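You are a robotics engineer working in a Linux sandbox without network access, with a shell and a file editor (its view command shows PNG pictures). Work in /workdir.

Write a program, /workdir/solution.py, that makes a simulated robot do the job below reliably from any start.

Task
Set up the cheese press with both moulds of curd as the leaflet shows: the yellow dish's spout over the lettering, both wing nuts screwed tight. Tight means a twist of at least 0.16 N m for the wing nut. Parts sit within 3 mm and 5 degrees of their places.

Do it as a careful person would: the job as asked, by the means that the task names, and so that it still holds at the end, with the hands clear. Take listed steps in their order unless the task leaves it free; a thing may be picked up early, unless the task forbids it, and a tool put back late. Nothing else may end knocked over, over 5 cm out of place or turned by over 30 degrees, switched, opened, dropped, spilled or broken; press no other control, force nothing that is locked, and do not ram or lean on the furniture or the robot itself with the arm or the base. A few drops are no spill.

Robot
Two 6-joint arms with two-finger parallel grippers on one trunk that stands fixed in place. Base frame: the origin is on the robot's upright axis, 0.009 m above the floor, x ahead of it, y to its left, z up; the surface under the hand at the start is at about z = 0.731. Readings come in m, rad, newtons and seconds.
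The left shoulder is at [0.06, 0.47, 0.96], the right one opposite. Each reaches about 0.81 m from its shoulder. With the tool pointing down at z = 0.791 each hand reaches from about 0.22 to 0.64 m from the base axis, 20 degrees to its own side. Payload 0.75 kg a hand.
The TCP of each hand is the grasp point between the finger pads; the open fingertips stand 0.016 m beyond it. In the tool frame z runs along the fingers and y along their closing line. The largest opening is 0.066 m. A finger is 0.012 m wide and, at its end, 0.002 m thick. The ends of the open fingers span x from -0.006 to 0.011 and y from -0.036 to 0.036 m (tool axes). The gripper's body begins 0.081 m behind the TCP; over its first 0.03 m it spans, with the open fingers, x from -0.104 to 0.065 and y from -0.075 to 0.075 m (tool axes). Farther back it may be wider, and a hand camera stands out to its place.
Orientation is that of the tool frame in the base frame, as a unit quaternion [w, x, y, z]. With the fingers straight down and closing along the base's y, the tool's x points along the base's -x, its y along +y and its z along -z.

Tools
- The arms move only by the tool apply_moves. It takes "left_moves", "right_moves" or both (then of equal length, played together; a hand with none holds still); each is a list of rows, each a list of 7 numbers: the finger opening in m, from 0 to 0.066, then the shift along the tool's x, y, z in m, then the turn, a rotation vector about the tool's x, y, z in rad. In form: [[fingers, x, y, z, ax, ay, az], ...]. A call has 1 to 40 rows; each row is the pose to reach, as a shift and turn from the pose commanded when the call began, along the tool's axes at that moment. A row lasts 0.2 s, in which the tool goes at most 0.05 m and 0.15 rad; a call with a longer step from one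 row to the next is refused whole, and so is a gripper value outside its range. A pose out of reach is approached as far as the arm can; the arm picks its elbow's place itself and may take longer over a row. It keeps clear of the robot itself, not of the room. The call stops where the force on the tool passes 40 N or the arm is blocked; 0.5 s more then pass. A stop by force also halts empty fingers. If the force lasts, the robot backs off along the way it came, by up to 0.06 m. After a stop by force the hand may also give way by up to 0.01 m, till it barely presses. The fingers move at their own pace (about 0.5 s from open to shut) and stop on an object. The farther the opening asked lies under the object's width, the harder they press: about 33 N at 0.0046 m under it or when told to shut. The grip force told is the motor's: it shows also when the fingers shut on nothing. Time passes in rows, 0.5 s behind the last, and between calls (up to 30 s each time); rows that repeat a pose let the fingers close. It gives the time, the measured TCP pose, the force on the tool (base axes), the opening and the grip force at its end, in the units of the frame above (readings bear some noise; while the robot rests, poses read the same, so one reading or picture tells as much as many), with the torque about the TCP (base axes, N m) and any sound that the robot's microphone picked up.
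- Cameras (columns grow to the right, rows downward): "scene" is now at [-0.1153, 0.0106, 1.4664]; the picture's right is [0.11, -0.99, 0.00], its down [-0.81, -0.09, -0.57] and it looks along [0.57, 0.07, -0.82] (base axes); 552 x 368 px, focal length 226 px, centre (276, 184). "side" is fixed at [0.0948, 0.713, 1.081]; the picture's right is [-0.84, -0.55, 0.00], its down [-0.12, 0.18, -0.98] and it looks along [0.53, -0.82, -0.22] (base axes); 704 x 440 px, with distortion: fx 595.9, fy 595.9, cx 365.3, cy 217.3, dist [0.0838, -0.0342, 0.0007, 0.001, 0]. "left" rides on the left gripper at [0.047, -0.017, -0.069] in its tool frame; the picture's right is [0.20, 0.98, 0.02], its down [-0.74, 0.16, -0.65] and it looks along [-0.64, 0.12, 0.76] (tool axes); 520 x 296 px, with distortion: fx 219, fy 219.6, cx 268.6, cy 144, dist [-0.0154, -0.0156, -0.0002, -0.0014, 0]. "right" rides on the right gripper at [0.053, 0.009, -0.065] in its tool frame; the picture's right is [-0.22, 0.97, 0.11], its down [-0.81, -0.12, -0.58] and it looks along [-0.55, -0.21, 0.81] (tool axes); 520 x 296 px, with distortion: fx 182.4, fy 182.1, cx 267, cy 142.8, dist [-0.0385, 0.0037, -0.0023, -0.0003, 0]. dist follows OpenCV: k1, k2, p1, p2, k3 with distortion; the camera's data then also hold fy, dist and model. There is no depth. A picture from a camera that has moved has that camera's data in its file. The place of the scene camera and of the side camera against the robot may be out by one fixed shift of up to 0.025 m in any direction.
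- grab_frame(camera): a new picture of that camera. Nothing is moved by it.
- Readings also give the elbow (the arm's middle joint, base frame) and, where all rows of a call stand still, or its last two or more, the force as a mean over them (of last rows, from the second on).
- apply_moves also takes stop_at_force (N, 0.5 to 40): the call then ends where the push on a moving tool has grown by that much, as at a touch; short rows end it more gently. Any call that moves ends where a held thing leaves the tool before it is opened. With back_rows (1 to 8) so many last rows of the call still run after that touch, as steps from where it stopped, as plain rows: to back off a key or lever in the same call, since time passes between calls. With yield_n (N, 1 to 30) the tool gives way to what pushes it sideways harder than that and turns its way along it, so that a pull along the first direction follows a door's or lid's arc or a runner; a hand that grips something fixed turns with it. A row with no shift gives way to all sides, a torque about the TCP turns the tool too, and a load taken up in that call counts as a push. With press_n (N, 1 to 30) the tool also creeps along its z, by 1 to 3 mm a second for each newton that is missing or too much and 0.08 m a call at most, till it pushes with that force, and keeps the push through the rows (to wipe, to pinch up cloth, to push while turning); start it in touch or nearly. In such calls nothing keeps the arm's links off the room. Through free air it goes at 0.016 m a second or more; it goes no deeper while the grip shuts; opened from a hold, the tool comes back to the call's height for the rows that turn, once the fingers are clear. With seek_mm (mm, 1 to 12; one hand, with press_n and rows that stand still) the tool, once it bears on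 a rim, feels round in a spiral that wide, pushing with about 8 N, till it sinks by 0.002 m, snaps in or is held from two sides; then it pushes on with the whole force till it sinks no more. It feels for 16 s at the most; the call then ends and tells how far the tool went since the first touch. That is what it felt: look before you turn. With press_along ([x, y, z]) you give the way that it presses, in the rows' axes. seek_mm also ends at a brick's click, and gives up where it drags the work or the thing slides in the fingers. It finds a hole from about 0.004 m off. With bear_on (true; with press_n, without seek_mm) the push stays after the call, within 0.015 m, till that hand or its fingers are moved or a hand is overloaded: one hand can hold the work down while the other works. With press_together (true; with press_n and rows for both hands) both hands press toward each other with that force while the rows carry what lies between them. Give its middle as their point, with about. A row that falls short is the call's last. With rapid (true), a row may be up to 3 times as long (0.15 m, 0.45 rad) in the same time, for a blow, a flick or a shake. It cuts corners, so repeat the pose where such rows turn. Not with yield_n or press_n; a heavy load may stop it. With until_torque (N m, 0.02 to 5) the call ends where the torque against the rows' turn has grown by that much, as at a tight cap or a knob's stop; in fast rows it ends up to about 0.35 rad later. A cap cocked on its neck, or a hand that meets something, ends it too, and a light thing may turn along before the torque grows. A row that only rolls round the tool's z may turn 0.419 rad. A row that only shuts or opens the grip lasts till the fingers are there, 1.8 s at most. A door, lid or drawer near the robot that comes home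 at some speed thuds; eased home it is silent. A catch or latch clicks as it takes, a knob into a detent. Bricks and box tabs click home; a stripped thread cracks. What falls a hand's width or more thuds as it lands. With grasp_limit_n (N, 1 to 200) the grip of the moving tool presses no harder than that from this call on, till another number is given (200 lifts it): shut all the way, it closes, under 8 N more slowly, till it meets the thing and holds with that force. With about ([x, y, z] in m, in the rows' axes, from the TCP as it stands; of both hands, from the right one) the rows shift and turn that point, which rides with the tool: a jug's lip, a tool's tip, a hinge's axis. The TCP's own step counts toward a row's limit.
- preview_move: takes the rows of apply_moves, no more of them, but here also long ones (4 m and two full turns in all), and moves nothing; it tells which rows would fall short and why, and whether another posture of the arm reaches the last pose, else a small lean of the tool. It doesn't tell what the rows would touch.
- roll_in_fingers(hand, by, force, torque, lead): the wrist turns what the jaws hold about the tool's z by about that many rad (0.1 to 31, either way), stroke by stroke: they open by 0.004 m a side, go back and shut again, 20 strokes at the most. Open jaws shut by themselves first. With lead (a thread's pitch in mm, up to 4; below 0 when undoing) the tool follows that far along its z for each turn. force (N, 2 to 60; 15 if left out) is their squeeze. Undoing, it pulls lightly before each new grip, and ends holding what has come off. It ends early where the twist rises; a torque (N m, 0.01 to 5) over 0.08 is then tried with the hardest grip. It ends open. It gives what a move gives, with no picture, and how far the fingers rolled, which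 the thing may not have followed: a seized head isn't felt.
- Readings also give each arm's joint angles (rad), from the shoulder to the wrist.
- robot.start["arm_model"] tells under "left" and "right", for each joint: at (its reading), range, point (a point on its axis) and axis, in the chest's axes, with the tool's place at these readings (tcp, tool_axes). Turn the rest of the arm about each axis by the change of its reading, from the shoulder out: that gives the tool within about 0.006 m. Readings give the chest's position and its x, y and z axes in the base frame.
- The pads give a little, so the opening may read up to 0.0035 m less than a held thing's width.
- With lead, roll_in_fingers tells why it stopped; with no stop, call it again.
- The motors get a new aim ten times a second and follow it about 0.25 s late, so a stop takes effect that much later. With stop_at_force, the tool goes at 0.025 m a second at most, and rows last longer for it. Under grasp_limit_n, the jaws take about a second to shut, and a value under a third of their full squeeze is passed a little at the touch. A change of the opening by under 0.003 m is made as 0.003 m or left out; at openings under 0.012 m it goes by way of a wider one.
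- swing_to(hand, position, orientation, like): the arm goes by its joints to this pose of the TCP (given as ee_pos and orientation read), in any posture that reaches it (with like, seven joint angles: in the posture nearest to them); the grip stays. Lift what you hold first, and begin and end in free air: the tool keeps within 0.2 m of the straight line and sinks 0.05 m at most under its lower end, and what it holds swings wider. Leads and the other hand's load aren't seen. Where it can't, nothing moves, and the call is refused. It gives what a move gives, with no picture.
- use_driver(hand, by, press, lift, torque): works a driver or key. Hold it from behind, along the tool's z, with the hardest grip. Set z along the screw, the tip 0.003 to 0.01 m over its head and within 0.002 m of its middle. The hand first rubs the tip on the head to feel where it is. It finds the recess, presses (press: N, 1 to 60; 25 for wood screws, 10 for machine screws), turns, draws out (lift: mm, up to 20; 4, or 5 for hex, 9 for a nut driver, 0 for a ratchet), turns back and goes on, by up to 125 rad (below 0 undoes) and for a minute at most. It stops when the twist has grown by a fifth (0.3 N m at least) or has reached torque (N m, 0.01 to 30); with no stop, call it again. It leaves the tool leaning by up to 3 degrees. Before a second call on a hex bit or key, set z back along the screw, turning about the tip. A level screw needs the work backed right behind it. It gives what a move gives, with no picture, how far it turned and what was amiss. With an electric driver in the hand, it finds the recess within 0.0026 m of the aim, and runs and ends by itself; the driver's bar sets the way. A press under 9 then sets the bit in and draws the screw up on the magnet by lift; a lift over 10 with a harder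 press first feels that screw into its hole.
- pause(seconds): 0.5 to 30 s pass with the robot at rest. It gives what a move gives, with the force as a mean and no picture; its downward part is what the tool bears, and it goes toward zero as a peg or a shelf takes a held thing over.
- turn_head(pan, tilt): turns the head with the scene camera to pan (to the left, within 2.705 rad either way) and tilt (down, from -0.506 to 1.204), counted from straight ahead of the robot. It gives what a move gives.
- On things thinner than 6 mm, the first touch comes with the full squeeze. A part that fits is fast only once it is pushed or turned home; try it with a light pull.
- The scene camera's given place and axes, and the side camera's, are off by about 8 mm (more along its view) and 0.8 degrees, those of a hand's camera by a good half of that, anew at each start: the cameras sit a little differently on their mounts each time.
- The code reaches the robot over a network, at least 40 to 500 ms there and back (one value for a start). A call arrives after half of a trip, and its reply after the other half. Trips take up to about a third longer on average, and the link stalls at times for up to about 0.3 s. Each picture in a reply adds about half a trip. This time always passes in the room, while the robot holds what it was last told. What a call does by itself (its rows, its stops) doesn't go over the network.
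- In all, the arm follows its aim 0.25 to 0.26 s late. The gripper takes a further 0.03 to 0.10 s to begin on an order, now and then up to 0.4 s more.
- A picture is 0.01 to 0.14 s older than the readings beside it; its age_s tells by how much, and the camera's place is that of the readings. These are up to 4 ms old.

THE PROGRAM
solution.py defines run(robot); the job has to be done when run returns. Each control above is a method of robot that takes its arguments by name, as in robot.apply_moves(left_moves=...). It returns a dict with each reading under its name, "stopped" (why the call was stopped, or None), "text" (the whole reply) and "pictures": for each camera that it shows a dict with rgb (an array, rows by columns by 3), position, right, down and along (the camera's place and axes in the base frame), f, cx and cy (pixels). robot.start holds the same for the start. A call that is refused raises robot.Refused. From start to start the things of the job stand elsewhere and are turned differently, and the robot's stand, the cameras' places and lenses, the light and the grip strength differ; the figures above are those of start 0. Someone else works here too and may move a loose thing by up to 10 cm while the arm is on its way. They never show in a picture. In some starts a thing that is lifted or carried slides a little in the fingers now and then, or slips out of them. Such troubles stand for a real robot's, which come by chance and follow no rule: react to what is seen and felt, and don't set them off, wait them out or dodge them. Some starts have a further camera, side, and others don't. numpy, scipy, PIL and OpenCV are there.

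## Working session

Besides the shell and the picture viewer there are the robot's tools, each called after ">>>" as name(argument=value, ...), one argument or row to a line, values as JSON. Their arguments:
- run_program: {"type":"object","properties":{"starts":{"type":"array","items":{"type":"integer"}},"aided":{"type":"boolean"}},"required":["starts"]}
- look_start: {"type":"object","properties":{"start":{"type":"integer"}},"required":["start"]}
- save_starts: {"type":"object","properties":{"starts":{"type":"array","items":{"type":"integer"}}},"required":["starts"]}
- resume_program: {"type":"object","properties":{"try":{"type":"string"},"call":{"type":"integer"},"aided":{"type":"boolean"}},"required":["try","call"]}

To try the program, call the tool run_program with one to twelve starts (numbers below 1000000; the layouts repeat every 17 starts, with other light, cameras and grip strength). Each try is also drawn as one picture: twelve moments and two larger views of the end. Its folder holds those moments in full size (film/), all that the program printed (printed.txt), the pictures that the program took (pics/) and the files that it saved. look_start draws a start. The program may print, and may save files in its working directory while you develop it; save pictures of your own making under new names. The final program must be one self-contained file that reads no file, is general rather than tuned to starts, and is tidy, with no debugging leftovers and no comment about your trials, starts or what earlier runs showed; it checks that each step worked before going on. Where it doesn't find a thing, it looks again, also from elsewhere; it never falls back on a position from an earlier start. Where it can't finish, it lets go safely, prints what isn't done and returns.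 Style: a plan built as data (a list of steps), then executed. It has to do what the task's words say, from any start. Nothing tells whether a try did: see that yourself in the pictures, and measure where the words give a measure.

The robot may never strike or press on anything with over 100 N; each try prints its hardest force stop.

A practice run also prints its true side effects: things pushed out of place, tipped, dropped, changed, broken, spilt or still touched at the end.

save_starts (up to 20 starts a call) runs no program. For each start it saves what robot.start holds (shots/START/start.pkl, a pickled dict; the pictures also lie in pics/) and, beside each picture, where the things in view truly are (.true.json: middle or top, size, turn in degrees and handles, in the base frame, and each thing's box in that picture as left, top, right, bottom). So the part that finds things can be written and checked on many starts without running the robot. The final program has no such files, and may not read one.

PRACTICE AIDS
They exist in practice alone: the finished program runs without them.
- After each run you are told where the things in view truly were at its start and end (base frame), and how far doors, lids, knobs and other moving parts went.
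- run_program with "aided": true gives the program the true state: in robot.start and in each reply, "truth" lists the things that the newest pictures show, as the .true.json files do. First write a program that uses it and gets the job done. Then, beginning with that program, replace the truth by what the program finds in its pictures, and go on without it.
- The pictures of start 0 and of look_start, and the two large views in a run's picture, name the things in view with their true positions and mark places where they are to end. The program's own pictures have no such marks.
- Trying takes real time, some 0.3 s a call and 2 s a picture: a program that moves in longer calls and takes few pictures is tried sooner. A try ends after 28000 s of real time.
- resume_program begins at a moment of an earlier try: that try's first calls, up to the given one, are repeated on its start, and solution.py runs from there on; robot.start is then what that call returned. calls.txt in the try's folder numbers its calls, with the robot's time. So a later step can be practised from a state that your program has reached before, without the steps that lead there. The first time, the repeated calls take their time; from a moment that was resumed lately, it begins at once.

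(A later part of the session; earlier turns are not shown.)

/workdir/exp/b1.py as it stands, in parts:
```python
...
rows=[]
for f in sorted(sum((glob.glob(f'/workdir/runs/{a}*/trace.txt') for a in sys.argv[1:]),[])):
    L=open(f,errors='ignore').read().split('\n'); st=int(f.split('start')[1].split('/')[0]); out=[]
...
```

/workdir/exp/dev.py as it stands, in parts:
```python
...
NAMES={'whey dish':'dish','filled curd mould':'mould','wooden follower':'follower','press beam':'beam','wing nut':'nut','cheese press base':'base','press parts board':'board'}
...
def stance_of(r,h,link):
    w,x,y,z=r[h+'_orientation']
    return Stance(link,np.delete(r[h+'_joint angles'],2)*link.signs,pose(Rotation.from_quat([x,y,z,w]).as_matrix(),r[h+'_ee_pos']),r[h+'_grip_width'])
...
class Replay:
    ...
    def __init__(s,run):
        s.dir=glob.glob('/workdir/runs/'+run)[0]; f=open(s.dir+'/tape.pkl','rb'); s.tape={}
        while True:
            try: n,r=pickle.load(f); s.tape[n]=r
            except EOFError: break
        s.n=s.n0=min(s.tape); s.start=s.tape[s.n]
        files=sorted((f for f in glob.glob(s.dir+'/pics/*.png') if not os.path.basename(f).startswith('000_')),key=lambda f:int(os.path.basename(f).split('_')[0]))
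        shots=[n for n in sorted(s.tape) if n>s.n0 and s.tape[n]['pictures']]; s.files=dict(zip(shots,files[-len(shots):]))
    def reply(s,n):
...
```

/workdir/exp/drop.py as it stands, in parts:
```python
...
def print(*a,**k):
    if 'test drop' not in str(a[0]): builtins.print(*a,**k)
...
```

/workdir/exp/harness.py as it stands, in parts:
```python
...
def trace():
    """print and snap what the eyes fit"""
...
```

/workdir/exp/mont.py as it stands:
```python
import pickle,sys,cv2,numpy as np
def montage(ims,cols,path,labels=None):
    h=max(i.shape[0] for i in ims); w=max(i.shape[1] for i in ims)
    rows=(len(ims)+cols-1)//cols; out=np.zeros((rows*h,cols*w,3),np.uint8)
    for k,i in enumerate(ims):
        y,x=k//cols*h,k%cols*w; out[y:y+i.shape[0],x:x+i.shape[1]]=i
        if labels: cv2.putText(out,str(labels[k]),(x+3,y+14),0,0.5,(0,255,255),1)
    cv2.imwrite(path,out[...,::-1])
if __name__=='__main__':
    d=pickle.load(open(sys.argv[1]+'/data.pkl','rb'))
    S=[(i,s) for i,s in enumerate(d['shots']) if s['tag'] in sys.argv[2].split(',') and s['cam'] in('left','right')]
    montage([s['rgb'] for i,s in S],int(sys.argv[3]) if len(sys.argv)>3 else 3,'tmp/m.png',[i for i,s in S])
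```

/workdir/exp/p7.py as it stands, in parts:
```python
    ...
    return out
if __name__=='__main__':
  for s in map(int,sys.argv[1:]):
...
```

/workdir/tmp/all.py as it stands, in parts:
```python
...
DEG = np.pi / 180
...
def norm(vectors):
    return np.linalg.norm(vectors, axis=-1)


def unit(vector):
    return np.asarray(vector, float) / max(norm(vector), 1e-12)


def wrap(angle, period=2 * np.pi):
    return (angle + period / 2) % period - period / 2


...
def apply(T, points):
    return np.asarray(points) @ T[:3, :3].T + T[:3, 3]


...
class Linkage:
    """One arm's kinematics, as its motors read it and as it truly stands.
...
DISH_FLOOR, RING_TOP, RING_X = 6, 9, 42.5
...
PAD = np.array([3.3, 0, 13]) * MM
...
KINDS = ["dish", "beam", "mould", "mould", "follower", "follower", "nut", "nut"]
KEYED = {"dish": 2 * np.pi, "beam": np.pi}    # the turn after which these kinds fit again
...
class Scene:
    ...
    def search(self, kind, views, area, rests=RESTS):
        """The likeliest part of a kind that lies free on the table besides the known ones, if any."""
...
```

>>> run_program(
  starts=[68,69,70,71,72,73,74,75,76,77,78,79],
  aided=true,
)

```text
start 68: the program ran to its end; ended at 1791 s after 780 calls; force stops 0; side effects: none; picture: runs/042_start68/film.png
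truly, at the start (base frame, m): whey dish middle [0.437, 0.109, 0.752], turned -144.0 degrees; filled curd mould middle [0.558, -0.497, 0.776], turned -4.0 degrees; wooden follower middle [0.721, 0.275, 0.767], turned 86.0 degrees; filled curd mould middle [0.621, 0.184, 0.776], turned 15.0 degrees; wooden follower middle [0.47, -0.366, 0.767], turned -145.0 degrees; press beam middle [0.696, -0.257, 0.752], turned 104.0 degrees; wing nut middle [0.58, -0.372, 0.754], turned 117.0 degrees; wing nut middle [0.632, -0.436, 0.754], turned -148.0 degrees; cheese press base middle [0.559, -0.155, 0.827], turned -90.0 degrees; press parts board middle [0.598, -0.156, 0.741], turned -90.0 degrees
truly, at the end (base frame, m): whey dish middle [0.508, -0.115, 0.788], turned -113.0 degrees; filled curd mould middle [0.506, -0.158, 0.815], turned 14.0 degrees; wooden follower middle [0.536, -0.083, 0.854], turned -109.0 degrees; filled curd mould middle [0.536, -0.083, 0.815], turned -106.0 degrees; wooden follower middle [0.507, -0.158, 0.854], turned 30.0 degrees; press beam middle [0.522, -0.121, 0.887], turned 68.0 degrees; wing nut middle [0.561, -0.025, 0.909], turned 12.0 degrees; wing nut middle [0.482, -0.217, 0.909], turned -151.0 degrees
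Could not stand the left mould in the dish: the mould is no longer where it was.
undone []

start 69: the program ran to its end; ended at 1653 s after 740 calls; force stops 0; side effects: none; picture: runs/042_start69/film.png
truly, at the start (base frame, m): whey dish middle [0.443, 0.151, 0.757], turned 159.0 degrees; filled curd mould middle [0.4, -0.263, 0.78], turned 143.0 degrees; wooden follower middle [0.354, -0.031, 0.765], turned -84.0 degrees; filled curd mould middle [0.451, -0.475, 0.78], turned -6.0 degrees; wooden follower middle [0.687, 0.246, 0.765], turned -74.0 degrees; press beam middle [0.599, -0.167, 0.755], turned 76.0 degrees; wing nut middle [0.528, -0.309, 0.757], turned 167.0 degrees; wing nut middle [0.653, -0.374, 0.757], turned -33.0 degrees; cheese press base middle [0.481, -0.084, 0.831], turned -90.0 degrees; press parts board middle [0.52, -0.084, 0.743], turned -90.0 degrees
truly, at the end (base frame, m): whey dish middle [0.466, -0.085, 0.792], turned -91.0 degrees; filled curd mould middle [0.481, -0.044, 0.819], turned -126.0 degrees; wooden follower middle [0.479, -0.127, 0.859], turned 38.0 degrees; filled curd mould middle [0.479, -0.127, 0.819], turned 145.0 degrees; wooden follower middle [0.48, -0.043, 0.859], turned -81.0 degrees; press beam middle [0.48, -0.085, 0.893], turned 89.0 degrees; wing nut middle [0.482, 0.021, 0.916], turned 61.0 degrees; wing nut middle [0.479, -0.192, 0.916], turned 93.0 degrees
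Could not stand the left mould in the dish: the mould is no longer where it was.
Could not stand the left mould in the dish: the mould has shifted.
undone []

start 70: the program ran to its end; ended at 1198 s after 605 calls; force stops 0; side effects: none; picture: runs/042_start70/film.png
truly, at the start (base frame, m): whey dish middle [0.521, 0.155, 0.758], turned -55.0 degrees; filled curd mould middle [0.69, 0.063, 0.78], turned 107.0 degrees; wooden follower middle [0.41, -0.018, 0.77], turned -100.0 degrees; filled curd mould middle [0.333, -0.543, 0.776], turned -87.0 degrees; wooden follower middle [0.399, -0.435, 0.77], turned -21.0 degrees; press beam middle [0.658, -0.172, 0.756], turned -98.0 degrees; wing nut middle [0.499, -0.43, 0.758], turned 151.0 degrees; wing nut middle [0.578, -0.618, 0.758], turned -38.0 degrees; cheese press base middle [0.493, -0.21, 0.829], turned -97.0 degrees; press parts board middle [0.531, -0.214, 0.745], turned -97.0 degrees
truly, at the end (base frame, m): whey dish middle [0.473, -0.207, 0.791], turned -94.0 degrees; filled curd mould middle [0.488, -0.169, 0.818], turned 138.0 degrees; wooden follower middle [0.489, -0.169, 0.856], turned 2.0 degrees; filled curd mould middle [0.483, -0.248, 0.818], turned 54.0 degrees; wooden follower middle [0.483, -0.248, 0.856], turned -81.0 degrees; press beam middle [0.486, -0.207, 0.889], turned -94.0 degrees; wing nut middle [0.493, -0.106, 0.91], turned -6.0 degrees; wing nut middle [0.48, -0.31, 0.91], turned 56.0 degrees
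undone []

start 71: the program ran to its end; ended at 1786 s after 740 calls; force stops 0; side effects: none; picture: runs/042_start71/film.png
truly, at the start (base frame, m): whey dish middle [0.357, 0.319, 0.765], turned -50.0 degrees; filled curd mould middle [0.524, -0.333, 0.787], turned -51.0 degrees; wooden follower middle [0.479, -0.21, 0.777], turned -52.0 degrees; filled curd mould middle [0.572, 0.43, 0.787], turned -51.0 degrees; wooden follower middle [0.484, 0.418, 0.777], turned -70.0 degrees; press beam middle [0.611, 0.025, 0.763], turned 110.0 degrees; wing nut middle [0.649, -0.158, 0.765], turned 106.0 degrees; wing nut middle [0.636, -0.303, 0.765], turned 155.0 degrees; cheese press base middle [0.483, 0.023, 0.836], turned -84.0 degrees; press parts board middle [0.521, 0.026, 0.752], turned -84.0 degrees
truly, at the end (base frame, m): whey dish middle [0.473, 0.021, 0.798], turned -87.0 degrees; filled curd mould middle [0.49, -0.019, 0.825], turned -74.0 degrees; wooden follower middle [0.49, -0.018, 0.863], turned 88.0 degrees; filled curd mould middle [0.485, 0.061, 0.825], turned 10.0 degrees; wooden follower middle [0.485, 0.062, 0.863], turned -114.0 degrees; press beam middle [0.486, 0.023, 0.896], turned 94.0 degrees; wing nut middle [0.48, 0.124, 0.917], turned -44.0 degrees; wing nut middle [0.492, -0.08, 0.917], turned -72.0 degrees
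Could not stand the left mould in the dish: the mould is no longer where it was.
Could not put a wing nut on the right stud: cannot see the nut in the fingers.
Could not put a wing nut on the right stud: the nut is no longer where it was.
Could not screw the left wing nut tight: the left arm was stopped: stopped in row 2 (left hand): the held thing left the tool; the commanded pose is now the measured one.
undone []

start 72: the program ran to its end; ended at 1409 s after 694 calls; force stops 0; side effects: none; picture: runs/042_start72/film.png
truly, at the start (base frame, m): whey dish middle [0.473, 0.12, 0.762], turned 29.0 degrees; filled curd mould middle [0.366, -0.188, 0.777], turned 133.0 degrees; wooden follower middle [0.629, 0.084, 0.774], turned 93.0 degrees; filled curd mould middle [0.442, -0.45, 0.783], turned 160.0 degrees; wooden follower middle [0.629, 0.246, 0.774], turned 21.0 degrees; press beam middle [0.648, -0.141, 0.76], turned 92.0 degrees; wing nut middle [0.61, -0.361, 0.762], turned -74.0 degrees; wing nut middle [0.546, -0.512, 0.762], turned -116.0 degrees; cheese press base middle [0.501, -0.146, 0.832], turned -95.0 degrees; press parts board middle [0.538, -0.149, 0.749], turned -95.0 degrees; oak tile frame middle [0.354, -0.133, 0.659], turned -95.0 degrees; tile parts board middle [0.393, -0.136, 0.648], turned -95.0 degrees
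truly, at the end (base frame, m): whey dish middle [0.48, -0.142, 0.795], turned -93.0 degrees; filled curd mould middle [0.496, -0.103, 0.821], turned 37.0 degrees; wooden follower middle [0.491, -0.181, 0.858], turned 121.0 degrees; filled curd mould middle [0.491, -0.181, 0.821], turned 138.0 degrees; wooden follower middle [0.496, -0.102, 0.858], turned 48.0 degrees; press beam middle [0.493, -0.142, 0.891], turned 87.0 degrees; wing nut middle [0.5, -0.042, 0.912], turned 112.0 degrees; wing nut middle [0.489, -0.243, 0.912], turned 129.0 degrees
Could not screw the left wing nut tight: the right arm was stopped: stopped in row 2 (right hand): the held thing left the tool; the commanded pose is now the measured one.
undone []

start 73: the program ran to its end; ended at 1709 s after 826 calls; force stops 0; side effects: none; picture: runs/042_start73/film.png
truly, at the start (base frame, m): whey dish middle [0.459, 0.217, 0.772], turned 126.0 degrees; filled curd mould middle [0.429, -0.279, 0.794], turned 43.0 degrees; wooden follower middle [0.529, -0.506, 0.784], turned -51.0 degrees; filled curd mould middle [0.591, 0.133, 0.794], turned 97.0 degrees; wooden follower middle [0.642, 0.262, 0.784], turned 49.0 degrees; press beam middle [0.634, -0.078, 0.77], turned 94.0 degrees; wing nut middle [0.568, -0.282, 0.772], turned 127.0 degrees; wing nut middle [0.557, -0.341, 0.772], turned 176.0 degrees; cheese press base middle [0.509, -0.098, 0.843], turned -90.0 degrees; press parts board middle [0.547, -0.098, 0.759], turned -90.0 degrees
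truly, at the end (base frame, m): whey dish middle [0.482, -0.123, 0.805], turned -81.0 degrees; filled curd mould middle [0.503, -0.16, 0.832], turned 27.0 degrees; wooden follower middle [0.502, -0.16, 0.87], turned 21.0 degrees; filled curd mould middle [0.49, -0.082, 0.832], turned -61.0 degrees; wooden follower middle [0.49, -0.082, 0.87], turned 32.0 degrees; press beam middle [0.495, -0.122, 0.903], turned 100.0 degrees; wing nut middle [0.479, -0.02, 0.924], turned -170.0 degrees; wing nut middle [0.513, -0.222, 0.924], turned 88.0 degrees
Could not stand the left mould in the dish: the mould does not go in.
undone []

start 74: the program ran to its end; ended at 1402 s after 693 calls; force stops 0; side effects: none; picture: runs/042_start74/film.png
truly, at the start (base frame, m): whey dish middle [0.446, 0.293, 0.763], turned -67.0 degrees; filled curd mould middle [0.467, -0.259, 0.785], turned 34.0 degrees; wooden follower middle [0.437, 0.079, 0.775], turned -167.0 degrees; filled curd mould middle [0.482, -0.488, 0.785], turned 145.0 degrees; wooden follower middle [0.649, 0.253, 0.775], turned -148.0 degrees; press beam middle [0.658, -0.099, 0.761], turned 87.0 degrees; wing nut middle [0.61, -0.302, 0.763], turned 16.0 degrees; wing nut middle [0.544, -0.374, 0.763], turned -35.0 degrees; cheese press base middle [0.512, -0.085, 0.834], turned -90.0 degrees; press parts board middle [0.55, -0.085, 0.75], turned -90.0 degrees; oak tile frame middle [0.366, -0.085, 0.659], turned -90.0 degrees; tile parts board middle [0.405, -0.085, 0.649], turned -90.0 degrees
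truly, at the end (base frame, m): whey dish middle [0.503, -0.083, 0.796], turned -93.0 degrees; filled curd mould middle [0.518, -0.044, 0.822], turned 88.0 degrees; wooden follower middle [0.514, -0.122, 0.86], turned 131.0 degrees; filled curd mould middle [0.514, -0.123, 0.822], turned 71.0 degrees; wooden follower middle [0.518, -0.044, 0.86], turned 175.0 degrees; press beam middle [0.516, -0.084, 0.893], turned 87.0 degrees; wing nut middle [0.522, 0.017, 0.914], turned 132.0 degrees; wing nut middle [0.511, -0.186, 0.914], turned -136.0 degrees
Could not stand the left mould in the dish: the right arm was stopped: stopped in row 7 (right hand): the held thing left the tool; the commanded pose is now the measured one.
undone []

start 75: the program ran to its end; ended at 1672 s after 710 calls; force stops 0; side effects: none; picture: runs/042_start75/film.png
truly, at the start (base frame, m): whey dish middle [0.434, 0.298, 0.77], turned -47.0 degrees; filled curd mould middle [0.421, -0.198, 0.792], turned -142.0 degrees; wooden follower middle [0.472, -0.315, 0.782], turned -44.0 degrees; filled curd mould middle [0.623, 0.399, 0.792], turned -23.0 degrees; wooden follower middle [0.6, 0.306, 0.782], turned -61.0 degrees; press beam middle [0.632, 0.011, 0.768], turned 85.0 degrees; wing nut middle [0.563, -0.142, 0.77], turned 159.0 degrees; wing nut middle [0.626, -0.231, 0.77], turned -73.0 degrees; cheese press base middle [0.508, 0.007, 0.842], turned -91.0 degrees; press parts board middle [0.547, 0.006, 0.756], turned -91.0 degrees
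truly, at the end (base frame, m): whey dish middle [0.492, 0.008, 0.803], turned -93.0 degrees; filled curd mould middle [0.504, -0.034, 0.83], turned 91.0 degrees; wooden follower middle [0.503, -0.034, 0.869], turned 98.0 degrees; filled curd mould middle [0.508, 0.047, 0.83], turned -69.0 degrees; wooden follower middle [0.508, 0.047, 0.869], turned -66.0 degrees; press beam middle [0.505, 0.006, 0.902], turned 87.0 degrees; wing nut middle [0.511, 0.11, 0.924], turned 160.0 degrees; wing nut middle [0.501, -0.097, 0.924], turned -12.0 degrees
undone []

start 76: the program ran to its end; ended at 1516 s after 744 calls; force stops 2, the hardest at 40 N; side effects: none; picture: runs/042_start76/film.png
truly, at the start (base frame, m): whey dish middle [0.44, 0.193, 0.773], turned 77.0 degrees; filled curd mould middle [0.428, -0.281, 0.796], turned -56.0 degrees; wooden follower middle [0.69, 0.211, 0.786], turned -147.0 degrees; filled curd mould middle [0.421, -0.443, 0.796], turned 94.0 degrees; wooden follower middle [0.639, 0.353, 0.786], turned 103.0 degrees; press beam middle [0.644, -0.035, 0.771], turned 80.0 degrees; wing nut middle [0.608, -0.298, 0.773], turned -67.0 degrees; wing nut middle [0.601, -0.49, 0.773], turned -98.0 degrees; cheese press base middle [0.506, -0.074, 0.848], turned -91.0 degrees; press parts board middle [0.546, -0.075, 0.759], turned -91.0 degrees
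truly, at the end (base frame, m): whey dish middle [0.492, -0.076, 0.808], turned -93.0 degrees; filled curd mould middle [0.509, -0.036, 0.836], turned -69.0 degrees; wooden follower middle [0.503, -0.119, 0.876], turned 168.0 degrees; filled curd mould middle [0.504, -0.119, 0.836], turned 132.0 degrees; wooden follower middle [0.508, -0.035, 0.876], turned 44.0 degrees; press beam middle [0.506, -0.076, 0.911], turned 87.0 degrees; wing nut middle [0.512, 0.031, 0.933], turned -139.0 degrees; wing nut middle [0.501, -0.184, 0.933], turned -108.0 degrees
Could not put the dish on the base, spout over the lettering: the right arm was stopped: stopped in row 3 (right hand): the force on the tool passed its limit at 40 N (the readings are from after the stop); the commanded pose is now the measured one.
Could not put the dish on the base, spout over the lettering: the dish does not sit right.
Could not put a wing nut on the right stud: the right arm was stopped: stopped in row 6 (right hand): the held thing left the tool; the commanded pose is now the measured one.
undone []

start 77: the program ran to its end; ended at 1420 s after 683 calls; force stops 0; side effects: none; picture: runs/042_start77/film.png
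truly, at the start (base frame, m): whey dish middle [0.345, 0.186, 0.753], turned -127.0 degrees; filled curd mould middle [0.516, 0.172, 0.779], turned 75.0 degrees; wooden follower middle [0.416, -0.23, 0.769], turned 20.0 degrees; filled curd mould middle [0.651, 0.194, 0.779], turned 6.0 degrees; wooden follower middle [0.501, -0.429, 0.769], turned -30.0 degrees; press beam middle [0.66, -0.064, 0.754], turned 96.0 degrees; wing nut middle [0.639, -0.267, 0.756], turned -67.0 degrees; wing nut middle [0.629, -0.463, 0.756], turned 153.0 degrees; cheese press base middle [0.497, -0.062, 0.829], turned -86.0 degrees; press parts board middle [0.536, -0.059, 0.743], turned -86.0 degrees
truly, at the end (base frame, m): whey dish middle [0.484, -0.064, 0.79], turned -86.0 degrees; filled curd mould middle [0.501, -0.104, 0.818], turned 179.0 degrees; wooden follower middle [0.496, -0.022, 0.857], turned 73.0 degrees; filled curd mould middle [0.496, -0.022, 0.818], turned 54.0 degrees; wooden follower middle [0.501, -0.104, 0.857], turned -36.0 degrees; press beam middle [0.498, -0.062, 0.891], turned 94.0 degrees; wing nut middle [0.491, 0.042, 0.913], turned -59.0 degrees; wing nut middle [0.505, -0.168, 0.913], turned -135.0 degrees
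Could not stand the right mould in the dish: the right arm was stopped: stopped in row 5 (right hand): the held thing left the tool; the commanded pose is now the measured one.
Could not screw the right wing nut tight: the right arm was stopped: stopped in row 2 (right hand): the held thing left the tool; the commanded pose is now the measured one.
undone []

start 78: the program ran to its end; ended at 1359 s after 641 calls; force stops 0; side effects: none; picture: runs/042_start78/film.png
truly, at the start (base frame, m): whey dish middle [0.367, 0.296, 0.764], turned 174.0 degrees; filled curd mould middle [0.419, -0.165, 0.787], turned -148.0 degrees; wooden follower middle [0.596, 0.297, 0.777], turned -22.0 degrees; filled curd mould middle [0.4, -0.318, 0.783], turned 5.0 degrees; wooden follower middle [0.605, 0.425, 0.777], turned -121.0 degrees; press beam middle [0.608, 0.055, 0.763], turned 113.0 degrees; wing nut middle [0.637, -0.128, 0.764], turned -27.0 degrees; wing nut middle [0.583, -0.352, 0.764], turned -126.0 degrees; cheese press base middle [0.484, 0.029, 0.837], turned -83.0 degrees
truly, at the end (base frame, m): whey dish middle [0.468, 0.024, 0.798], turned -85.0 degrees; filled curd mould middle [0.478, 0.066, 0.826], turned 115.0 degrees; wooden follower middle [0.485, -0.016, 0.864], turned 3.0 degrees; filled curd mould middle [0.485, -0.015, 0.826], turned 178.0 degrees; wooden follower middle [0.478, 0.066, 0.864], turned -131.0 degrees; press beam middle [0.481, 0.025, 0.898], turned 95.0 degrees; wing nut middle [0.473, 0.13, 0.92], turned -99.0 degrees; wing nut middle [0.491, -0.079, 0.92], turned 142.0 degrees
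undone []

start 79: the program ran to its end; ended at 1788 s after 791 calls; force stops 0; side effects: none; picture: runs/042_start79/film.png
truly, at the start (base frame, m): whey dish middle [0.479, 0.184, 0.756], turned -125.0 degrees; filled curd mould middle [0.676, 0.128, 0.778], turned -14.0 degrees; wooden follower middle [0.679, 0.204, 0.768], turned 23.0 degrees; filled curd mould middle [0.369, -0.491, 0.778], turned 145.0 degrees; wooden follower middle [0.477, -0.341, 0.768], turned -26.0 degrees; press beam middle [0.637, -0.167, 0.754], turned 85.0 degrees; wing nut middle [0.567, -0.327, 0.756], turned 51.0 degrees; wing nut middle [0.499, -0.493, 0.756], turned -63.0 degrees; cheese press base middle [0.495, -0.159, 0.827], turned -94.0 degrees; press parts board middle [0.533, -0.162, 0.743], turned -94.0 degrees; tile parts board middle [0.388, -0.151, 0.641], turned -94.0 degrees; leaflet middle [0.8, -0.171, 0.866], turned -94.0 degrees
truly, at the end (base frame, m): whey dish middle [0.475, -0.157, 0.789], turned -93.0 degrees; filled curd mould middle [0.491, -0.118, 0.816], turned 20.0 degrees; wooden follower middle [0.492, -0.118, 0.854], turned -15.0 degrees; filled curd mould middle [0.488, -0.198, 0.816], turned 174.0 degrees; wooden follower middle [0.487, -0.198, 0.854], turned 158.0 degrees; press beam middle [0.488, -0.158, 0.887], turned 87.0 degrees; wing nut middle [0.494, -0.055, 0.909], turned -3.0 degrees; wing nut middle [0.483, -0.26, 0.909], turned 27.0 degrees
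Could not put a wing nut on the right stud: the nut does not sit right.
Could not put a wing nut on the right stud: the nut is no longer where it was.
Could not put a wing nut on the right stud: the nut has shifted.
Could not put a wing nut on the right stud: no arm can get at the nut.
undone []
```

```bash
cd /workdir && ls runs/042_start68 | grep -v "^v0\|^state"; ls runs/042_start68/film | head -30 | tr '\n' ' '; tail -3 runs/042_start68/printed.txt | cut -c1-300; cat > exp/end.py <<'EOF'
"""end.py RUN...: offsets of the parts from their places, in the studs' frame, from the last truths of an aided run"""
from dev import *
np.set_printoptions(precision=1)
def measure(P,scale):
    N=sorted(P['nut'],key=lambda t:t[0][1]); a,b=np.array(N[0][0]),np.array(N[1][0]); u=unit((b-a)[:2]); c=(a+b)[:2]/2; yaw=np.arctan2(u[1],u[0])/DEG
    R=np.array([u,[u[1],-u[0]]]); o=[]; worst=0
    for k in ('dish','mould','follower','beam'):
        for t in sorted(P[k],key=lambda t:t[0][1]):
            d=R@(np.array(t[0][:2])-c)*1e3
            d-=(0,-14.75*scale) if k=='dish' else (0,0) if k=='beam' else (np.sign(d[0])*RING_X*scale,0)
            o.append(f'{k[0]}{d}'+(f'{wrap(t[1]-yaw,180):.0f}' if k in KEYED else '')); worst=max(worst,norm(d))
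    return ' '.join(o).replace('[ ','[')+f' worst {worst:.1f} nuts {[round((n[0][2]-P["beam"][0][0][2])*1e3/scale,1) for n in N]}'
if __name__=='__main__':
  for run in sorted(sum((glob.glob(f'/workdir/runs/{a}*') for a in sys.argv[1:]),[])):
    R=Replay(run.split('/')[-1]); sc=[t['size'][0]/.9 for r in R.tape.values() for t in r.get('truth',[]) if t['name']=='press parts board'][0]
    for n in sorted(R.tape)[::-1]:
        P={k:[(t['centre'],t['yaw']) for t in R.tape[n].get('truth',[]) if NAMES.get(t['name'])==k] for k in set(KINDS)}
        if R.tape[n]['pictures'] and all(len(P[k])==KINDS.count(k) for k in P): print(run[-11:],n,measure(P,sc)); break
EOF
cd exp; python end.py 042; python - <<'EOF'
from dev import *
R=Replay('042_start68'); print(R.tape[max(R.tape)].get('truth')[:3])
EOF
```

```text
calls.txt
film
film.png
log.txt
pics
printed.txt
solution.py
tape.pkl
trace.txt
00_0s.png 01_50s.png 02_149s.png 03_234s.png 04_361s.png 05_523s.png 06_659s.png 07_778s.png 08_960s.png 09_1186s.png 10_1483s.png 11_1791s.png Could not stand the left mould in the dish: the mould is no longer where it was.
undone []
042_start68 779 d[0.4 -0.5]-1 m[0.9 -0.3] m[-0.4 -1.1] f[1.3 0.7] f[-0.4 -1.1] b[0.2 0.5]0 worst 1.5 nuts [22.8, 22.8]
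042_start69 739 d[0.3 0. ]-0 m[0.4 -0.9] m[-0.4 -0.1] f[0.4 -0.9] f[0.6 -1.1] b[0.5 -0.5]-0 worst 1.2 nuts [23.3, 23.3]
042_start70 604 d[0.1 0.4]-0 m[0.1 -0.9] m[-1.3 -1. ] f[0.1 -0.9] f[-1.2  0. ] b[1.  -0.6]-0 worst 1.6 nuts [22.2, 22.2]
042_start71 739 d[-0.2  0.9]-0 m[-0.9  1.6] m[-1.3  1.3] f[0.1 1.6] f[-0.3  1.4] b[1.  0.1]1 worst 1.8 nuts [22.2, 22.2]
042_start72 693 d[-0.3 -0.7]0 m[1.  -1.4] m[-0.1 -0.7] f[1.  -1.4] f[0.9 -0.7] b[0.4 -1.5]0 worst 1.7 nuts [22.5, 22.5]
042_start73 825 d[0.4 -0.1]-1 m[0.8 0.4] m[-0.9  0.6] f[0.9 -0.6] f[-0.9  0.6] b[-0.8 -1.2]0 worst 1.4 nuts [22.1, 22.1]
042_start74 692 d[0.8 0.3]0 m[1.4 -0.4] m[0.5 -0.7] f[2.4 -0.5] f[0.5 -0.7] b[0.5 -0.5]0 worst 2.5 nuts [22.3, 22.3]
042_start75 709 d[0.8 0.1]-0 m[0.2 -0. ] m[-0.2  0. ] f[0.2 -1. ] f[-0.2  0. ] b[-0.5 -1. ]-0 worst 1.1 nuts [22.9, 22.9]
042_start76 743 d[-0.2  0.2]-0 m[-0.2 -0.3] m[-1.8  0.4] f[-0.3 -1.3] f[-0.8 -0.6] b[0.5 -0.5]-0 worst 1.8 nuts [22.1, 22.1]
042_start77 682 d[-0.1  0.3]0 m[0.3 0.3] m[-0.3  0.7] f[0.3 0.3] f[-0.3  0.7] b[1.  0.1]0 worst 1.0 nuts [22.6, 22.6]
042_start78 640 d[-0.3  0.2]0 m[0.7 -0.5] m[-0.6 -0.5] f[-0.3 -0.6] f[-0.6 -0.5] b[-0.4 -1. ]0 worst 1.1 nuts [22.7, 22.7]
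042_start79 790 d[-0.2  0.5]0 m[-0.   1.7] m[-0.8  0.4] f[-0.1  0.7] f[-0.8  1.4] b[-0.5 -0.5]0 worst 1.7 nuts [23.1, 23.1]
[{'name': 'whey dish', 'centre': [0.508, -0.115, 0.788], 'size': [0.164, 0.111, 0.023], 'yaw': -113.0, 'tilt': 0, 'foot_top_z': [0.776, 0.8]}, {'name': 'filled curd mould', 'centre': [0.506, -0.158, 0.815], 'size': [0.058, 0.058, 0.068], 'yaw': 14.0, 'tilt': 0, 'foot_top_z': [0.781, 0.849]}, {'name': 'wooden follower', 'centre': [0.536, -0.083, 0.854], 'size': [0.05, 0.05, 0.048], 'yaw': -109.0, 'tilt': 0, 'foot_top_z': [0.829, 0.878]}]
```

View /workdir/runs/042_start68/film.png

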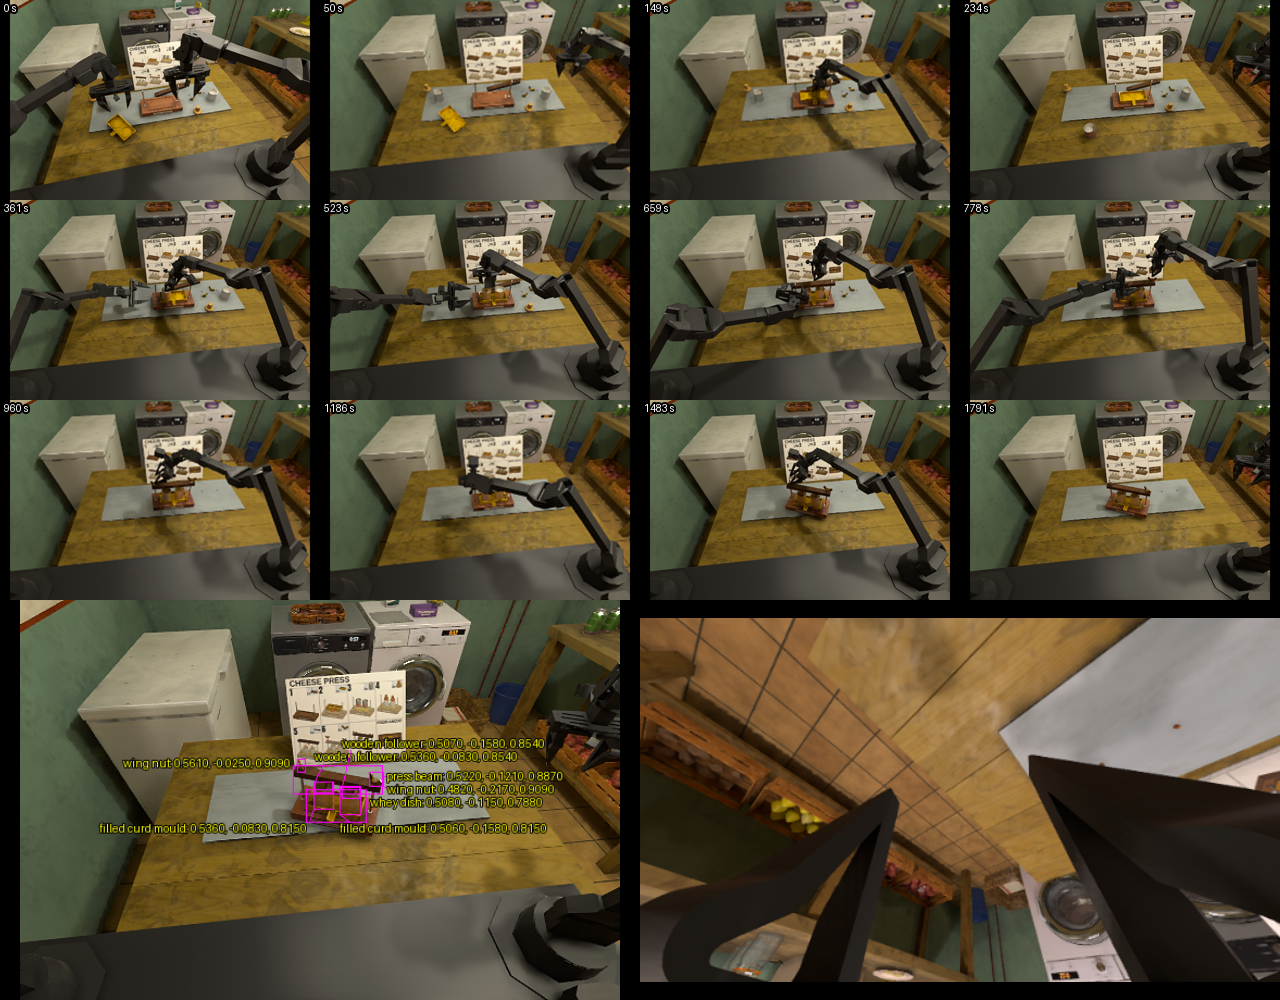

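```bash
cd /workdir && sed -n '/screw the left/,$p' runs/042_start68/trace.txt | grep -a "####\|turn\|gap" | sed 's/ lean / /; s/False/-/; s/rel /r/' | cut -c1-60 | paste - - | cut -c1-110
```

```text
364 ####  screw the left wing nut tight clock 777.0 cpu 116 	368 gap 11.3 [0.56, -0.051, 0.918] r149
371 turn right -45 w 3.4 by 67 -	374 gap 11.1 [0.56, -0.051, 0.918] r84
377 turn right -45 w 49.3 by 94 -	380 gap 10.8 [0.559, -0.051, 0.917] r172
383 turn right -45 w 3.4 by 88 -	386 gap 10.1 [0.559, -0.051, 0.917] r83
389 turn right -45 w 49.3 by 92 -	392 gap 10.4 [0.558, -0.051, 0.917] r172
395 turn right -45 w 3.4 by 89 -	398 gap 9.3 [0.558, -0.051, 0.916] r84
401 turn right -45 w 49.3 by 92 -	404 gap 9.6 [0.558, -0.051, 0.916] r172
407 turn right -45 w 3.4 by 89 -	410 gap 8.9 [0.558, -0.05, 0.916] r83
413 turn right -45 w 49.3 by 93 -	416 gap 9.5 [0.557, -0.05, 0.915] r172
419 turn right -45 w 3.4 by 88 -	422 gap 8.4 [0.557, -0.05, 0.915] r83
425 turn right -45 w 49.3 by 92 -	428 gap 8.5 [0.556, -0.05, 0.915] r170
431 turn right -45 w 3.4 by 87 -	434 gap 7.7 [0.556, -0.05, 0.914] r82
437 turn right -45 w 49.3 by 91 -	440 gap 7.9 [0.556, -0.05, 0.914] r171
443 turn right -45 w 3.4 by 89 -	446 gap 7.3 [0.556, -0.05, 0.914] r81
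449 turn right -45 w 49.3 by 92 -	452 gap 6.8 [0.555, -0.049, 0.914] r171
455 turn right -45 w 3.4 by 88 -	458 gap 6.5 [0.555, -0.049, 0.913] r82
461 turn right -45 w 49.3 by 92 -	464 gap 6.1 [0.554, -0.049, 0.913] r171
467 turn right -45 w 3.4 by 89 -	470 gap 5.6 [0.554, -0.049, 0.913] r82
473 turn right -45 w 49.3 by 92 -	476 gap 5.3 [0.553, -0.049, 0.912] r171
479 turn right -45 w 3.4 by 89 -	482 gap 5.2 [0.553, -0.048, 0.912] r82
485 turn right -45 w 49.3 by 93 -	488 gap 4.7 [0.553, -0.048, 0.912] r169
491 turn right -45 w 3.4 by 88 -	494 gap 4.2 [0.553, -0.048, 0.911] r81
499 turn right -45 w 49.3 by 92 -	502 gap 4.1 [0.552, -0.048, 0.911] r170
505 turn right -45 w 3.4 by 88 -	508 gap 3.5 [0.553, -0.048, 0.911] r83
511 turn right -45 w 49.3 by 93 -	514 gap 2.4 [0.552, -0.048, 0.911] r170
517 turn right -45 w 3.4 by 89 -	520 gap 2.6 [0.551, -0.048, 0.91] r82
523 turn right -45 w 49.3 by 92 -	526 gap 2.6 [0.551, -0.048, 0.91] r171
529 turn right -45 w 3.4 by 89 -	532 gap 2.2 [0.551, -0.048, 0.91] r81
535 turn right -45 w 49.3 by 91 -	538 gap 1.9 [0.551, -0.048, 0.909] r171
541 turn right -45 w 3.4 by 89 -	544 gap 2.2 [0.552, -0.042, 0.909] r124
548 turn right -45 w 3.4 by 37 -	551 gap 2.2 [0.553, -0.04, 0.909] r125
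555 turn right -45 w 3.4 by 34 -	558 gap 2.4 [0.553, -0.036, 0.909] r125
562 turn right -45 w 3.4 by 29 -	565 gap 2.2 [0.554, -0.034, 0.909] r125
569 turn right -45 w 3.4 by 28 -	572 gap 2.7 [0.555, -0.029, 0.909] r125
576 turn right -45 w 3.4 by 22 -	579 gap 2.6 [0.556, -0.026, 0.909] r125
583 turn right -45 w 3.4 by 19 -	586 gap 2.3 [0.558, -0.025, 0.909] r125
590 turn right -45 w 3.4 by 17 -	593 gap 1.8 [0.558, -0.025, 0.909] r125
597 turn right -45 w 3.4 by 17 -	600 gap 2.2 [0.558, -0.025, 0.909] r125
604 turn right -45 w 3.4 by 17 -	607 gap 1.8 [0.558, -0.025, 0.909] r125
611 turn right -45 w 3.4 by 17 -	614 gap 1.7 [0.558, -0.025, 0.909] r125
618 turn right -45 w 3.4 by 17 -	621 gap 2.0 [0.558, -0.025, 0.909] r125
625 turn right -45 w 3.4 by 16 -	628 gap 1.5 [0.559, -0.025, 0.909] r125
632 turn right -45 w 3.4 by 16 -	635 gap 1.7 [0.559, -0.025, 0.909] r124
639 turn right -45 w 3.4 by 16 -	642 gap 2.0 [0.559, -0.025, 0.909] r124
646 turn right -45 w 3.4 by 17 -	649 gap 1.6 [0.56, -0.025, 0.909] r124
653 turn right -45 w 3.4 by 16 -	656 gap 1.7 [0.56, -0.025, 0.909] r124
660 turn right -45 w 3.4 by 16 -	663 gap 1.6 [0.56, -0.025, 0.909] r124
668 turn right -45 w 3.4 by 15 True	671 gap 1.5 [0.561, -0.025, 0.909] r125
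671 ####  screw the right wing nut tight clock 1481.6 cpu 14	674 gap 11.6 [0.481, -0.217, 0.918] r165
677 turn right 0 w 49.3 by 68 -	680 gap 10.2 [0.481, -0.217, 0.917] r97
683 turn right 0 w 49.3 by 181 -	686 gap 9.9 [0.481, -0.217, 0.917] r96
689 turn right 0 w 49.3 by 181 -	692 gap 9.4 [0.481, -0.217, 0.916] r95
695 turn right 0 w 49.3 by 180 -	698 gap 9.7 [0.481, -0.217, 0.916] r95
701 turn right 0 w 49.3 by 179 -	704 gap 8.2 [0.481, -0.217, 0.915] r96
707 turn right 0 w 49.3 by 181 -	710 gap 7.5 [0.481, -0.217, 0.914] r95
713 turn right 0 w 49.3 by 180 -	716 gap 7.3 [0.481, -0.217, 0.914] r95
719 turn right 0 w 49.3 by 180 -	722 gap 6.5 [0.481, -0.217, 0.913] r95
725 turn right 0 w 49.3 by 180 -	728 gap 5.9 [0.481, -0.217, 0.913] r94
731 turn right 0 w 49.3 by 180 -	734 gap 5.7 [0.481, -0.217, 0.912] r95
737 turn right 0 w 49.3 by 180 -	740 gap 4.8 [0.481, -0.217, 0.911] r96
743 turn right 0 w 49.3 by 180 -	746 gap 3.9 [0.481, -0.217, 0.911] r97
749 turn right 0 w 49.3 by 180 -	752 gap 3.0 [0.481, -0.217, 0.91] r97
755 turn right 0 w 49.3 by 181 -	758 gap 3.2 [0.481, -0.217, 0.91] r96
762 turn right 0 w 49.3 by 127 True	765 gap 4.3 [0.481, -0.217, 0.909] r149
769 turn right 0 w 49.3 by 4 True	772 gap 3.8 [0.481, -0.217, 0.909] r146
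776 turn right 0 w 49.3 by 5 True	779 gap 3.3 [0.482, -0.217, 0.909] r141
779 ####  take the hands away clock 1784.7 cpu 155 real 2307	780 #### end cpu 155 real 2310
```

```bash
cd /workdir/exp && cat > n2.py <<'EOF'
"""n2.py RUN [k]: twist about the stud at the end of the last strokes"""
from dev import *
import re
K=int(os.environ.get('K',9))
for run in sorted(sum((glob.glob(f'/workdir/runs/{a}*') for a in sys.argv[1:]),[])):
    R=Replay(run.split('/')[-1]); L=[l for l in open(run+'/trace.txt',errors='ignore') if re.search('####| turn | gap ',l)]; log={int(l.split()[0]):l for l in open(run+'/log.txt')}; out=[]; rel=0; head=''
    for l,m in zip(L,L[1:]+['']):
        if '####' in l:
            if out: print(run[-2:],head,' '.join(out[-K:]))
            out=[]
        if ' gap ' in l: rel=int(l.split()[-1])
        if ' turn ' in l and ' gap ' in m and '[' in m:
            w=l.split(); n=int(w[0]); h=w[2]; head=h[0]+w[4]
            while 'until_torque' not in log.get(n,''): n-=1
            r=R.tape[n]; p=re.search(r'\[.*\]',m)[0]; S=stance_of(r,h,Linkage(h)); pad=apply(S.reading,PAD); one=float(w[6])<10
            x=unit(S.reading[:3,0]*(1,1,0))*np.sign(float(w[4]) or 1); stud=pad+x*.017*one
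            M=r[h+'_moment'][2]+np.cross(S.reading[:3,3]-stud,r[h+'_force'])[2]
            adv=(rel-int(m.split()[-1])-int(w[8])+130)%180-130+int(w[8])
            out.append(f"{'o' if one else 't'}{w[8]}/{adv}:{M*100:.0f}{'*' if w[9]=='True' else ''}"+(f"w{r[h+'_grip_width']*1e3:.0f}" if abs(r[h+'_grip_width']*1e3-float(w[6]))>2 else ''))
EOF
K=24 python n2.py 042_start68; K=8 python n2.py 042_start69 042_start7
```

```text
68 r-45 t93/93:24 o89/88:36 t92/91:23 o89/90:42 t91/90:28 o89/47:66w10 o37/-1:81w10 o34/0:79w10 o29/0:86w9 o28/0:78w8 o22/0:82w7 o19/0:83w7 o17/0:90w7 o17/0:86w7 o17/0:83w7 o17/0:83w7 o17/0:91w7 o16/0:82w6 o16/1:88w7 o16/0:86w7 o17/0:85w6 o16/0:90w7 o16/0:84w6 o15/-1:18*w7
68 r0 t68/68:6 t181/181:12 t181/181:7 t180/180:7 t179/179:5 t181/181:3 t180/180:7 t180/180:9 t180/181:7 t180/179:4 t180/179:9 t180/179:14 t180/180:8 t181/181:13 t127/127:-26* t4/3:-33* t5/5:-34*
69 l-35 o93/93:41 t87/89:19 o91/90:38 t88/88:15 o92/91:38 t19/20:-42* t4/4:-40* t4/3:-33*
69 r0 t181/181:12 t181/181:3 t181/180:6 t180/180:2 t180/180:10 t63/63:-15* t11/4:-31* t5/2:-34*
70 r-15 t91/92:9 o89/89:27 t91/91:9 o89/89:24 t91/91:9 o85/85:9* t4/2:-37* t3/2:-39*
70 r0 t180/180:12 t179/179:12 t180/180:11 t180/180:6 t180/181:5 t83/83:-28* t4/4:-34* t4/4:-33*
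71 l-5 t180/180:5 t180/179:5 t180/179:6 t182/181:2 t181/180:6 t181/181:4 t175/174:-28* t10/4:-28*
71 l-5 t4/1:-35* t3/1:-33* t6/0:-30*
71 r-20 o90/90:30 t90/90:13 o89/90:24 t90/89:12 o91/91:25 t66/66:-40* t3/2:-38* t4/1:-38*
72 r-35 t91/91:24 o89/87:37 t92/92:18 o89/90:38 t93/90:18 o90/91:39 t91/91:16 o89/89:31
72 r-35 t79/79:24 o90/91:39 t91/91:16 o90/88:39 t72/65:-36* t3/0:-33* t2/0:-30*
72 r0 t182/182:6 t180/180:9 t179/179:1 t180/181:11 t179/179:6 t24/24:-22* t5/5:-35* t3/4:-33*
73 r-40 t92/92:20 o88/87:40 t92/92:24 o86/81:74 o8/0:79 o5/0:42* o5/1:41* o6/-1:0*
73 r0 t180/180:2 t181/180:5 t180/180:10 t180/178:10 t181/183:8 t73/66:-18* t5/6:-34* t4/3:-35*
74 l-40 t88/87:30 o92/91:47 t89/89:35 o91/92:51 t89/89:32 o89/48:85w10 o8/0:8* o1/0:11*
74 r0 t181/179:3 t180/181:4 t180/180:4 t179/180:8 t181/181:7 t108/108:-19* t11/5:-35* t10/4:-28*
75 l-15 t90/90:12 o91/90:30 t90/90:10 o90/90:26 t90/91:9 o20/19:-7* o6/4:-12* o4/3:-12*
75 r-20 o91/91:25 t90/90:15 o90/89:26 t92/92:16 o88/87:46 t15/11:-22* t5/-2:-32* t7/2:-25*
76 l-40 o91/91:22 t90/90:30 o90/88:42 t91/91:29 o91/90:42 t43/44:-32* t4/4:-32* t4/3:-31*
76 r0 t181/180:9 t180/180:10 t179/181:11 t180/180:13 t180/180:3 t84/84:-33* t4/3:-30* t4/2:-38*
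77 l-30 t89/91:24 o90/90:43 t89/90:25 o91/90:39 t88/89:23 o59/56:10* o3/0:13* o2/0:11*
77 r0 t97/97:11 t180/179:12 t180/180:9
77 r0 t179/180:11 t181/181:13 t179/179:9 t181/181:12 t179/178:12 t117/117:-15* t3/2:-34* t6/0:-34*
78 l0 t180/179:9 t180/180:4 t180/180:5 t179/181:7 t179/179:20 t10/10:-29* t4/3:-31* t3/3:-29*
78 r-25 o90/91:31 t90/89:17 o89/91:32 t89/89:16 o90/91:32 t39/37:-27* t2/-1:-27* t3/-1:-31*
79 r-25 t90/90:16 o91/91:34 t89/89:15 o89/86:56 t12/1:-10w0 t4/4:-42* t7/3:-38* t2/-2:-36*
79 r0 t180/180:9 t180/180:8 t180/180:11 t180/180:7 t180/180:10 t123/123:-28* t5/3:-36* t3/0:-33*
```

```bash
cd /workdir/exp && sed -i 's/stud=pad+x/stud=pad-x/' n2.py && K=24 python n2.py 042_start68 | head -1; K=7 python n2.py 042_start69 042_start7 036 035 032 | grep " o" 
```

```text
68 r-45 t93/93:24 o89/88:-6 t92/91:23 o89/90:-6 t91/90:28 o89/47:25w10 o37/-1:21w10 o34/0:25w10 o29/0:22w9 o28/0:28w8 o22/0:19w7 o19/0:22w7 o17/0:25w7 o17/0:24w7 o17/0:26w7 o17/0:19w7 o17/0:29w7 o16/0:23w6 o16/1:25w7 o16/0:28w7 o17/0:23w6 o16/0:32w7 o16/0:20w6 o15/-1:18*w7
32 l-10 o91/90:-11 t90/90:3 o91/90:-18 t91/91:6 o90/89:-17 t51/51:-18* t4/3:-31*
32 r-10 t92/92:1 o88/89:-19 t91/91:4 o25/25:8* o4/5:-2* o4/5:-16* o3/0:8*
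33 l-35 o91/90:1 t89/90:21 o91/90:-5 t89/90:18 o89/87:14 t3/-1:-25* t5/2:-43*
34 r-45 o89/89:-0 t93/93:27 o86/45:18w10 o38/0:29*w10 o36/0:29w10 o1/0:9* o15/1:12*w6
35 l-35 o92/90:-4 t90/91:16 o91/91:-6 t89/89:17 o91/91:-6 t39/38:-37* t1/-2:-33*
37 r-20 t91/90:11 o88/91:-17 t90/88:14 o89/89:-6 t92/92:12 o87/85:4 t9/7:-36*
38 r-35 o90/90:-0 t92/92:16 o89/88:-2 t93/93:21 o87/87:-5 t62/60:-30* t4/5:-36*
39 l-50 o92/91:9 t89/88:31 o92/92:13 t89/88:27 o92/92:9 t42/41:-30* t1/0:-24*
47 r-45 o92/92:-0 t90/90:28 o89/89:2 t91/90:30 o30/30:10* o3/3:10* o1/0:24*
48 r-25 o90/89:-11 t90/90:26 o90/14:3w0 o10/-1:23* o8/0:22* o22/0:-2w0 o9/1:20*
50 l-35 o92/93:1 t89/88:14 o91/91:0 t88/89:13 o79/77:17* o1/0:16* o1/0:11*
51 r-45 o88/89:-8 t91/90:28 o89/89:-4 t91/91:24 o89/90:3 t94/93:29 o86/87:-6
53 r-20 o89/88:-0 t92/91:12 o24/23:8* o29/9:-3w0 o2/0:16* o1/0:13* o3/0:11*
55 r-40 o91/93:-10 t91/91:21 o89/89:-4 t89/89:21 o91/92:-6 t90/90:17 o89/89:-2
55 r-35 t91/91:16 o89/89:-1 t91/91:21 o89/91:-12 t64/62:-36* t3/-2:-35* t4/2:-39*
57 l-45 o7/0:21* o31/0:33w7 o4/0:17* o31/0:26w7 o9/0:17* o30/0:25w7 o7/0:22*
58 l-15 o52/51:-4
58 l-15 o91/90:-1 t92/91:8 o90/88:-9 t91/91:12 o21/20:8* o10/7:21* o4/3:-0*
58 r-25 t92/92:20 o88/87:-8 t92/93:17 o89/88:-12 t91/91:19 o87/85:12 t13/7:-26*
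59 l-40 t88/90:24 o91/90:1 t89/90:22 o90/89:14 t56/49:-44* t5/2:-33* t3/1:-33*
62 r-25 o91/91:-17 t89/88:13 o91/90:-5 t12/11:-28* t12/0:-9w0 t12/8:-20* t4/-1:-31*
63 l-25 t88/88:17 o92/91:-9 t91/91:19 o91/89:-3 t49/49:-32* t3/3:-38* t3/2:-36*
64 r-45 o90/91:-5 t89/89:30 o90/90:2 t90/89:58 o3/2:29* o8/0:26* o0/0:19*
65 r-25 t90/89:14 o91/90:-14 t90/90:13 o90/90:-14 t88/88:-40* o8/3:26* o2/0:22*
67 l-35 t89/89:18 o92/90:4 t91/91:21 o76/75:26* o13/-1:28 o1/1:19* o3/0:26*
69 l-35 t87/89:19 o91/90:-3 t88/88:15 o92/91:5 t19/20:-42* t4/4:-40* t4/3:-33*
70 r-15 o89/89:-19 t91/91:9 o89/89:-21 t91/91:9 o85/85:12* t4/2:-37* t3/2:-39*
71 r-20 t90/90:13 o89/90:-22 t90/89:12 o91/91:-17 t66/66:-40* t3/2:-38* t4/1:-38*
72 r-35 o89/87:-7 t92/92:18 o89/90:-6 t93/90:18 o90/91:-2 t91/91:16 o89/89:-3
72 r-35 t79/79:24 o90/91:-5 t91/91:16 o90/88:0 t72/65:-36* t3/0:-33* t2/0:-30*
73 r-40 o88/87:4 t92/92:24 o86/81:26 o8/0:30 o5/0:34* o5/1:30* o6/-1:21*
74 l-40 o92/91:7 t89/89:35 o91/92:10 t89/89:32 o89/48:32w10 o8/0:16* o1/0:14*
75 l-15 o91/90:-1 t90/90:10 o90/90:-7 t90/91:9 o20/19:10* o6/4:4* o4/3:2*
75 r-20 t90/90:15 o90/89:-9 t92/92:16 o88/87:2 t15/11:-22* t5/-2:-32* t7/2:-25*
76 l-40 t90/90:30 o90/88:15 t91/91:29 o91/90:9 t43/44:-32* t4/4:-32* t4/3:-31*
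77 l-30 o90/90:1 t89/90:25 o91/90:-6 t88/89:23 o59/56:17* o3/0:24* o2/0:19*
78 r-25 t90/89:17 o89/91:-17 t89/89:16 o90/91:-11 t39/37:-27* t2/-1:-27* t3/-1:-31*
79 r-25 o91/91:-16 t89/89:15 o89/86:5 t12/1:-10w0 t4/4:-42* t7/3:-38* t2/-2:-36*
```

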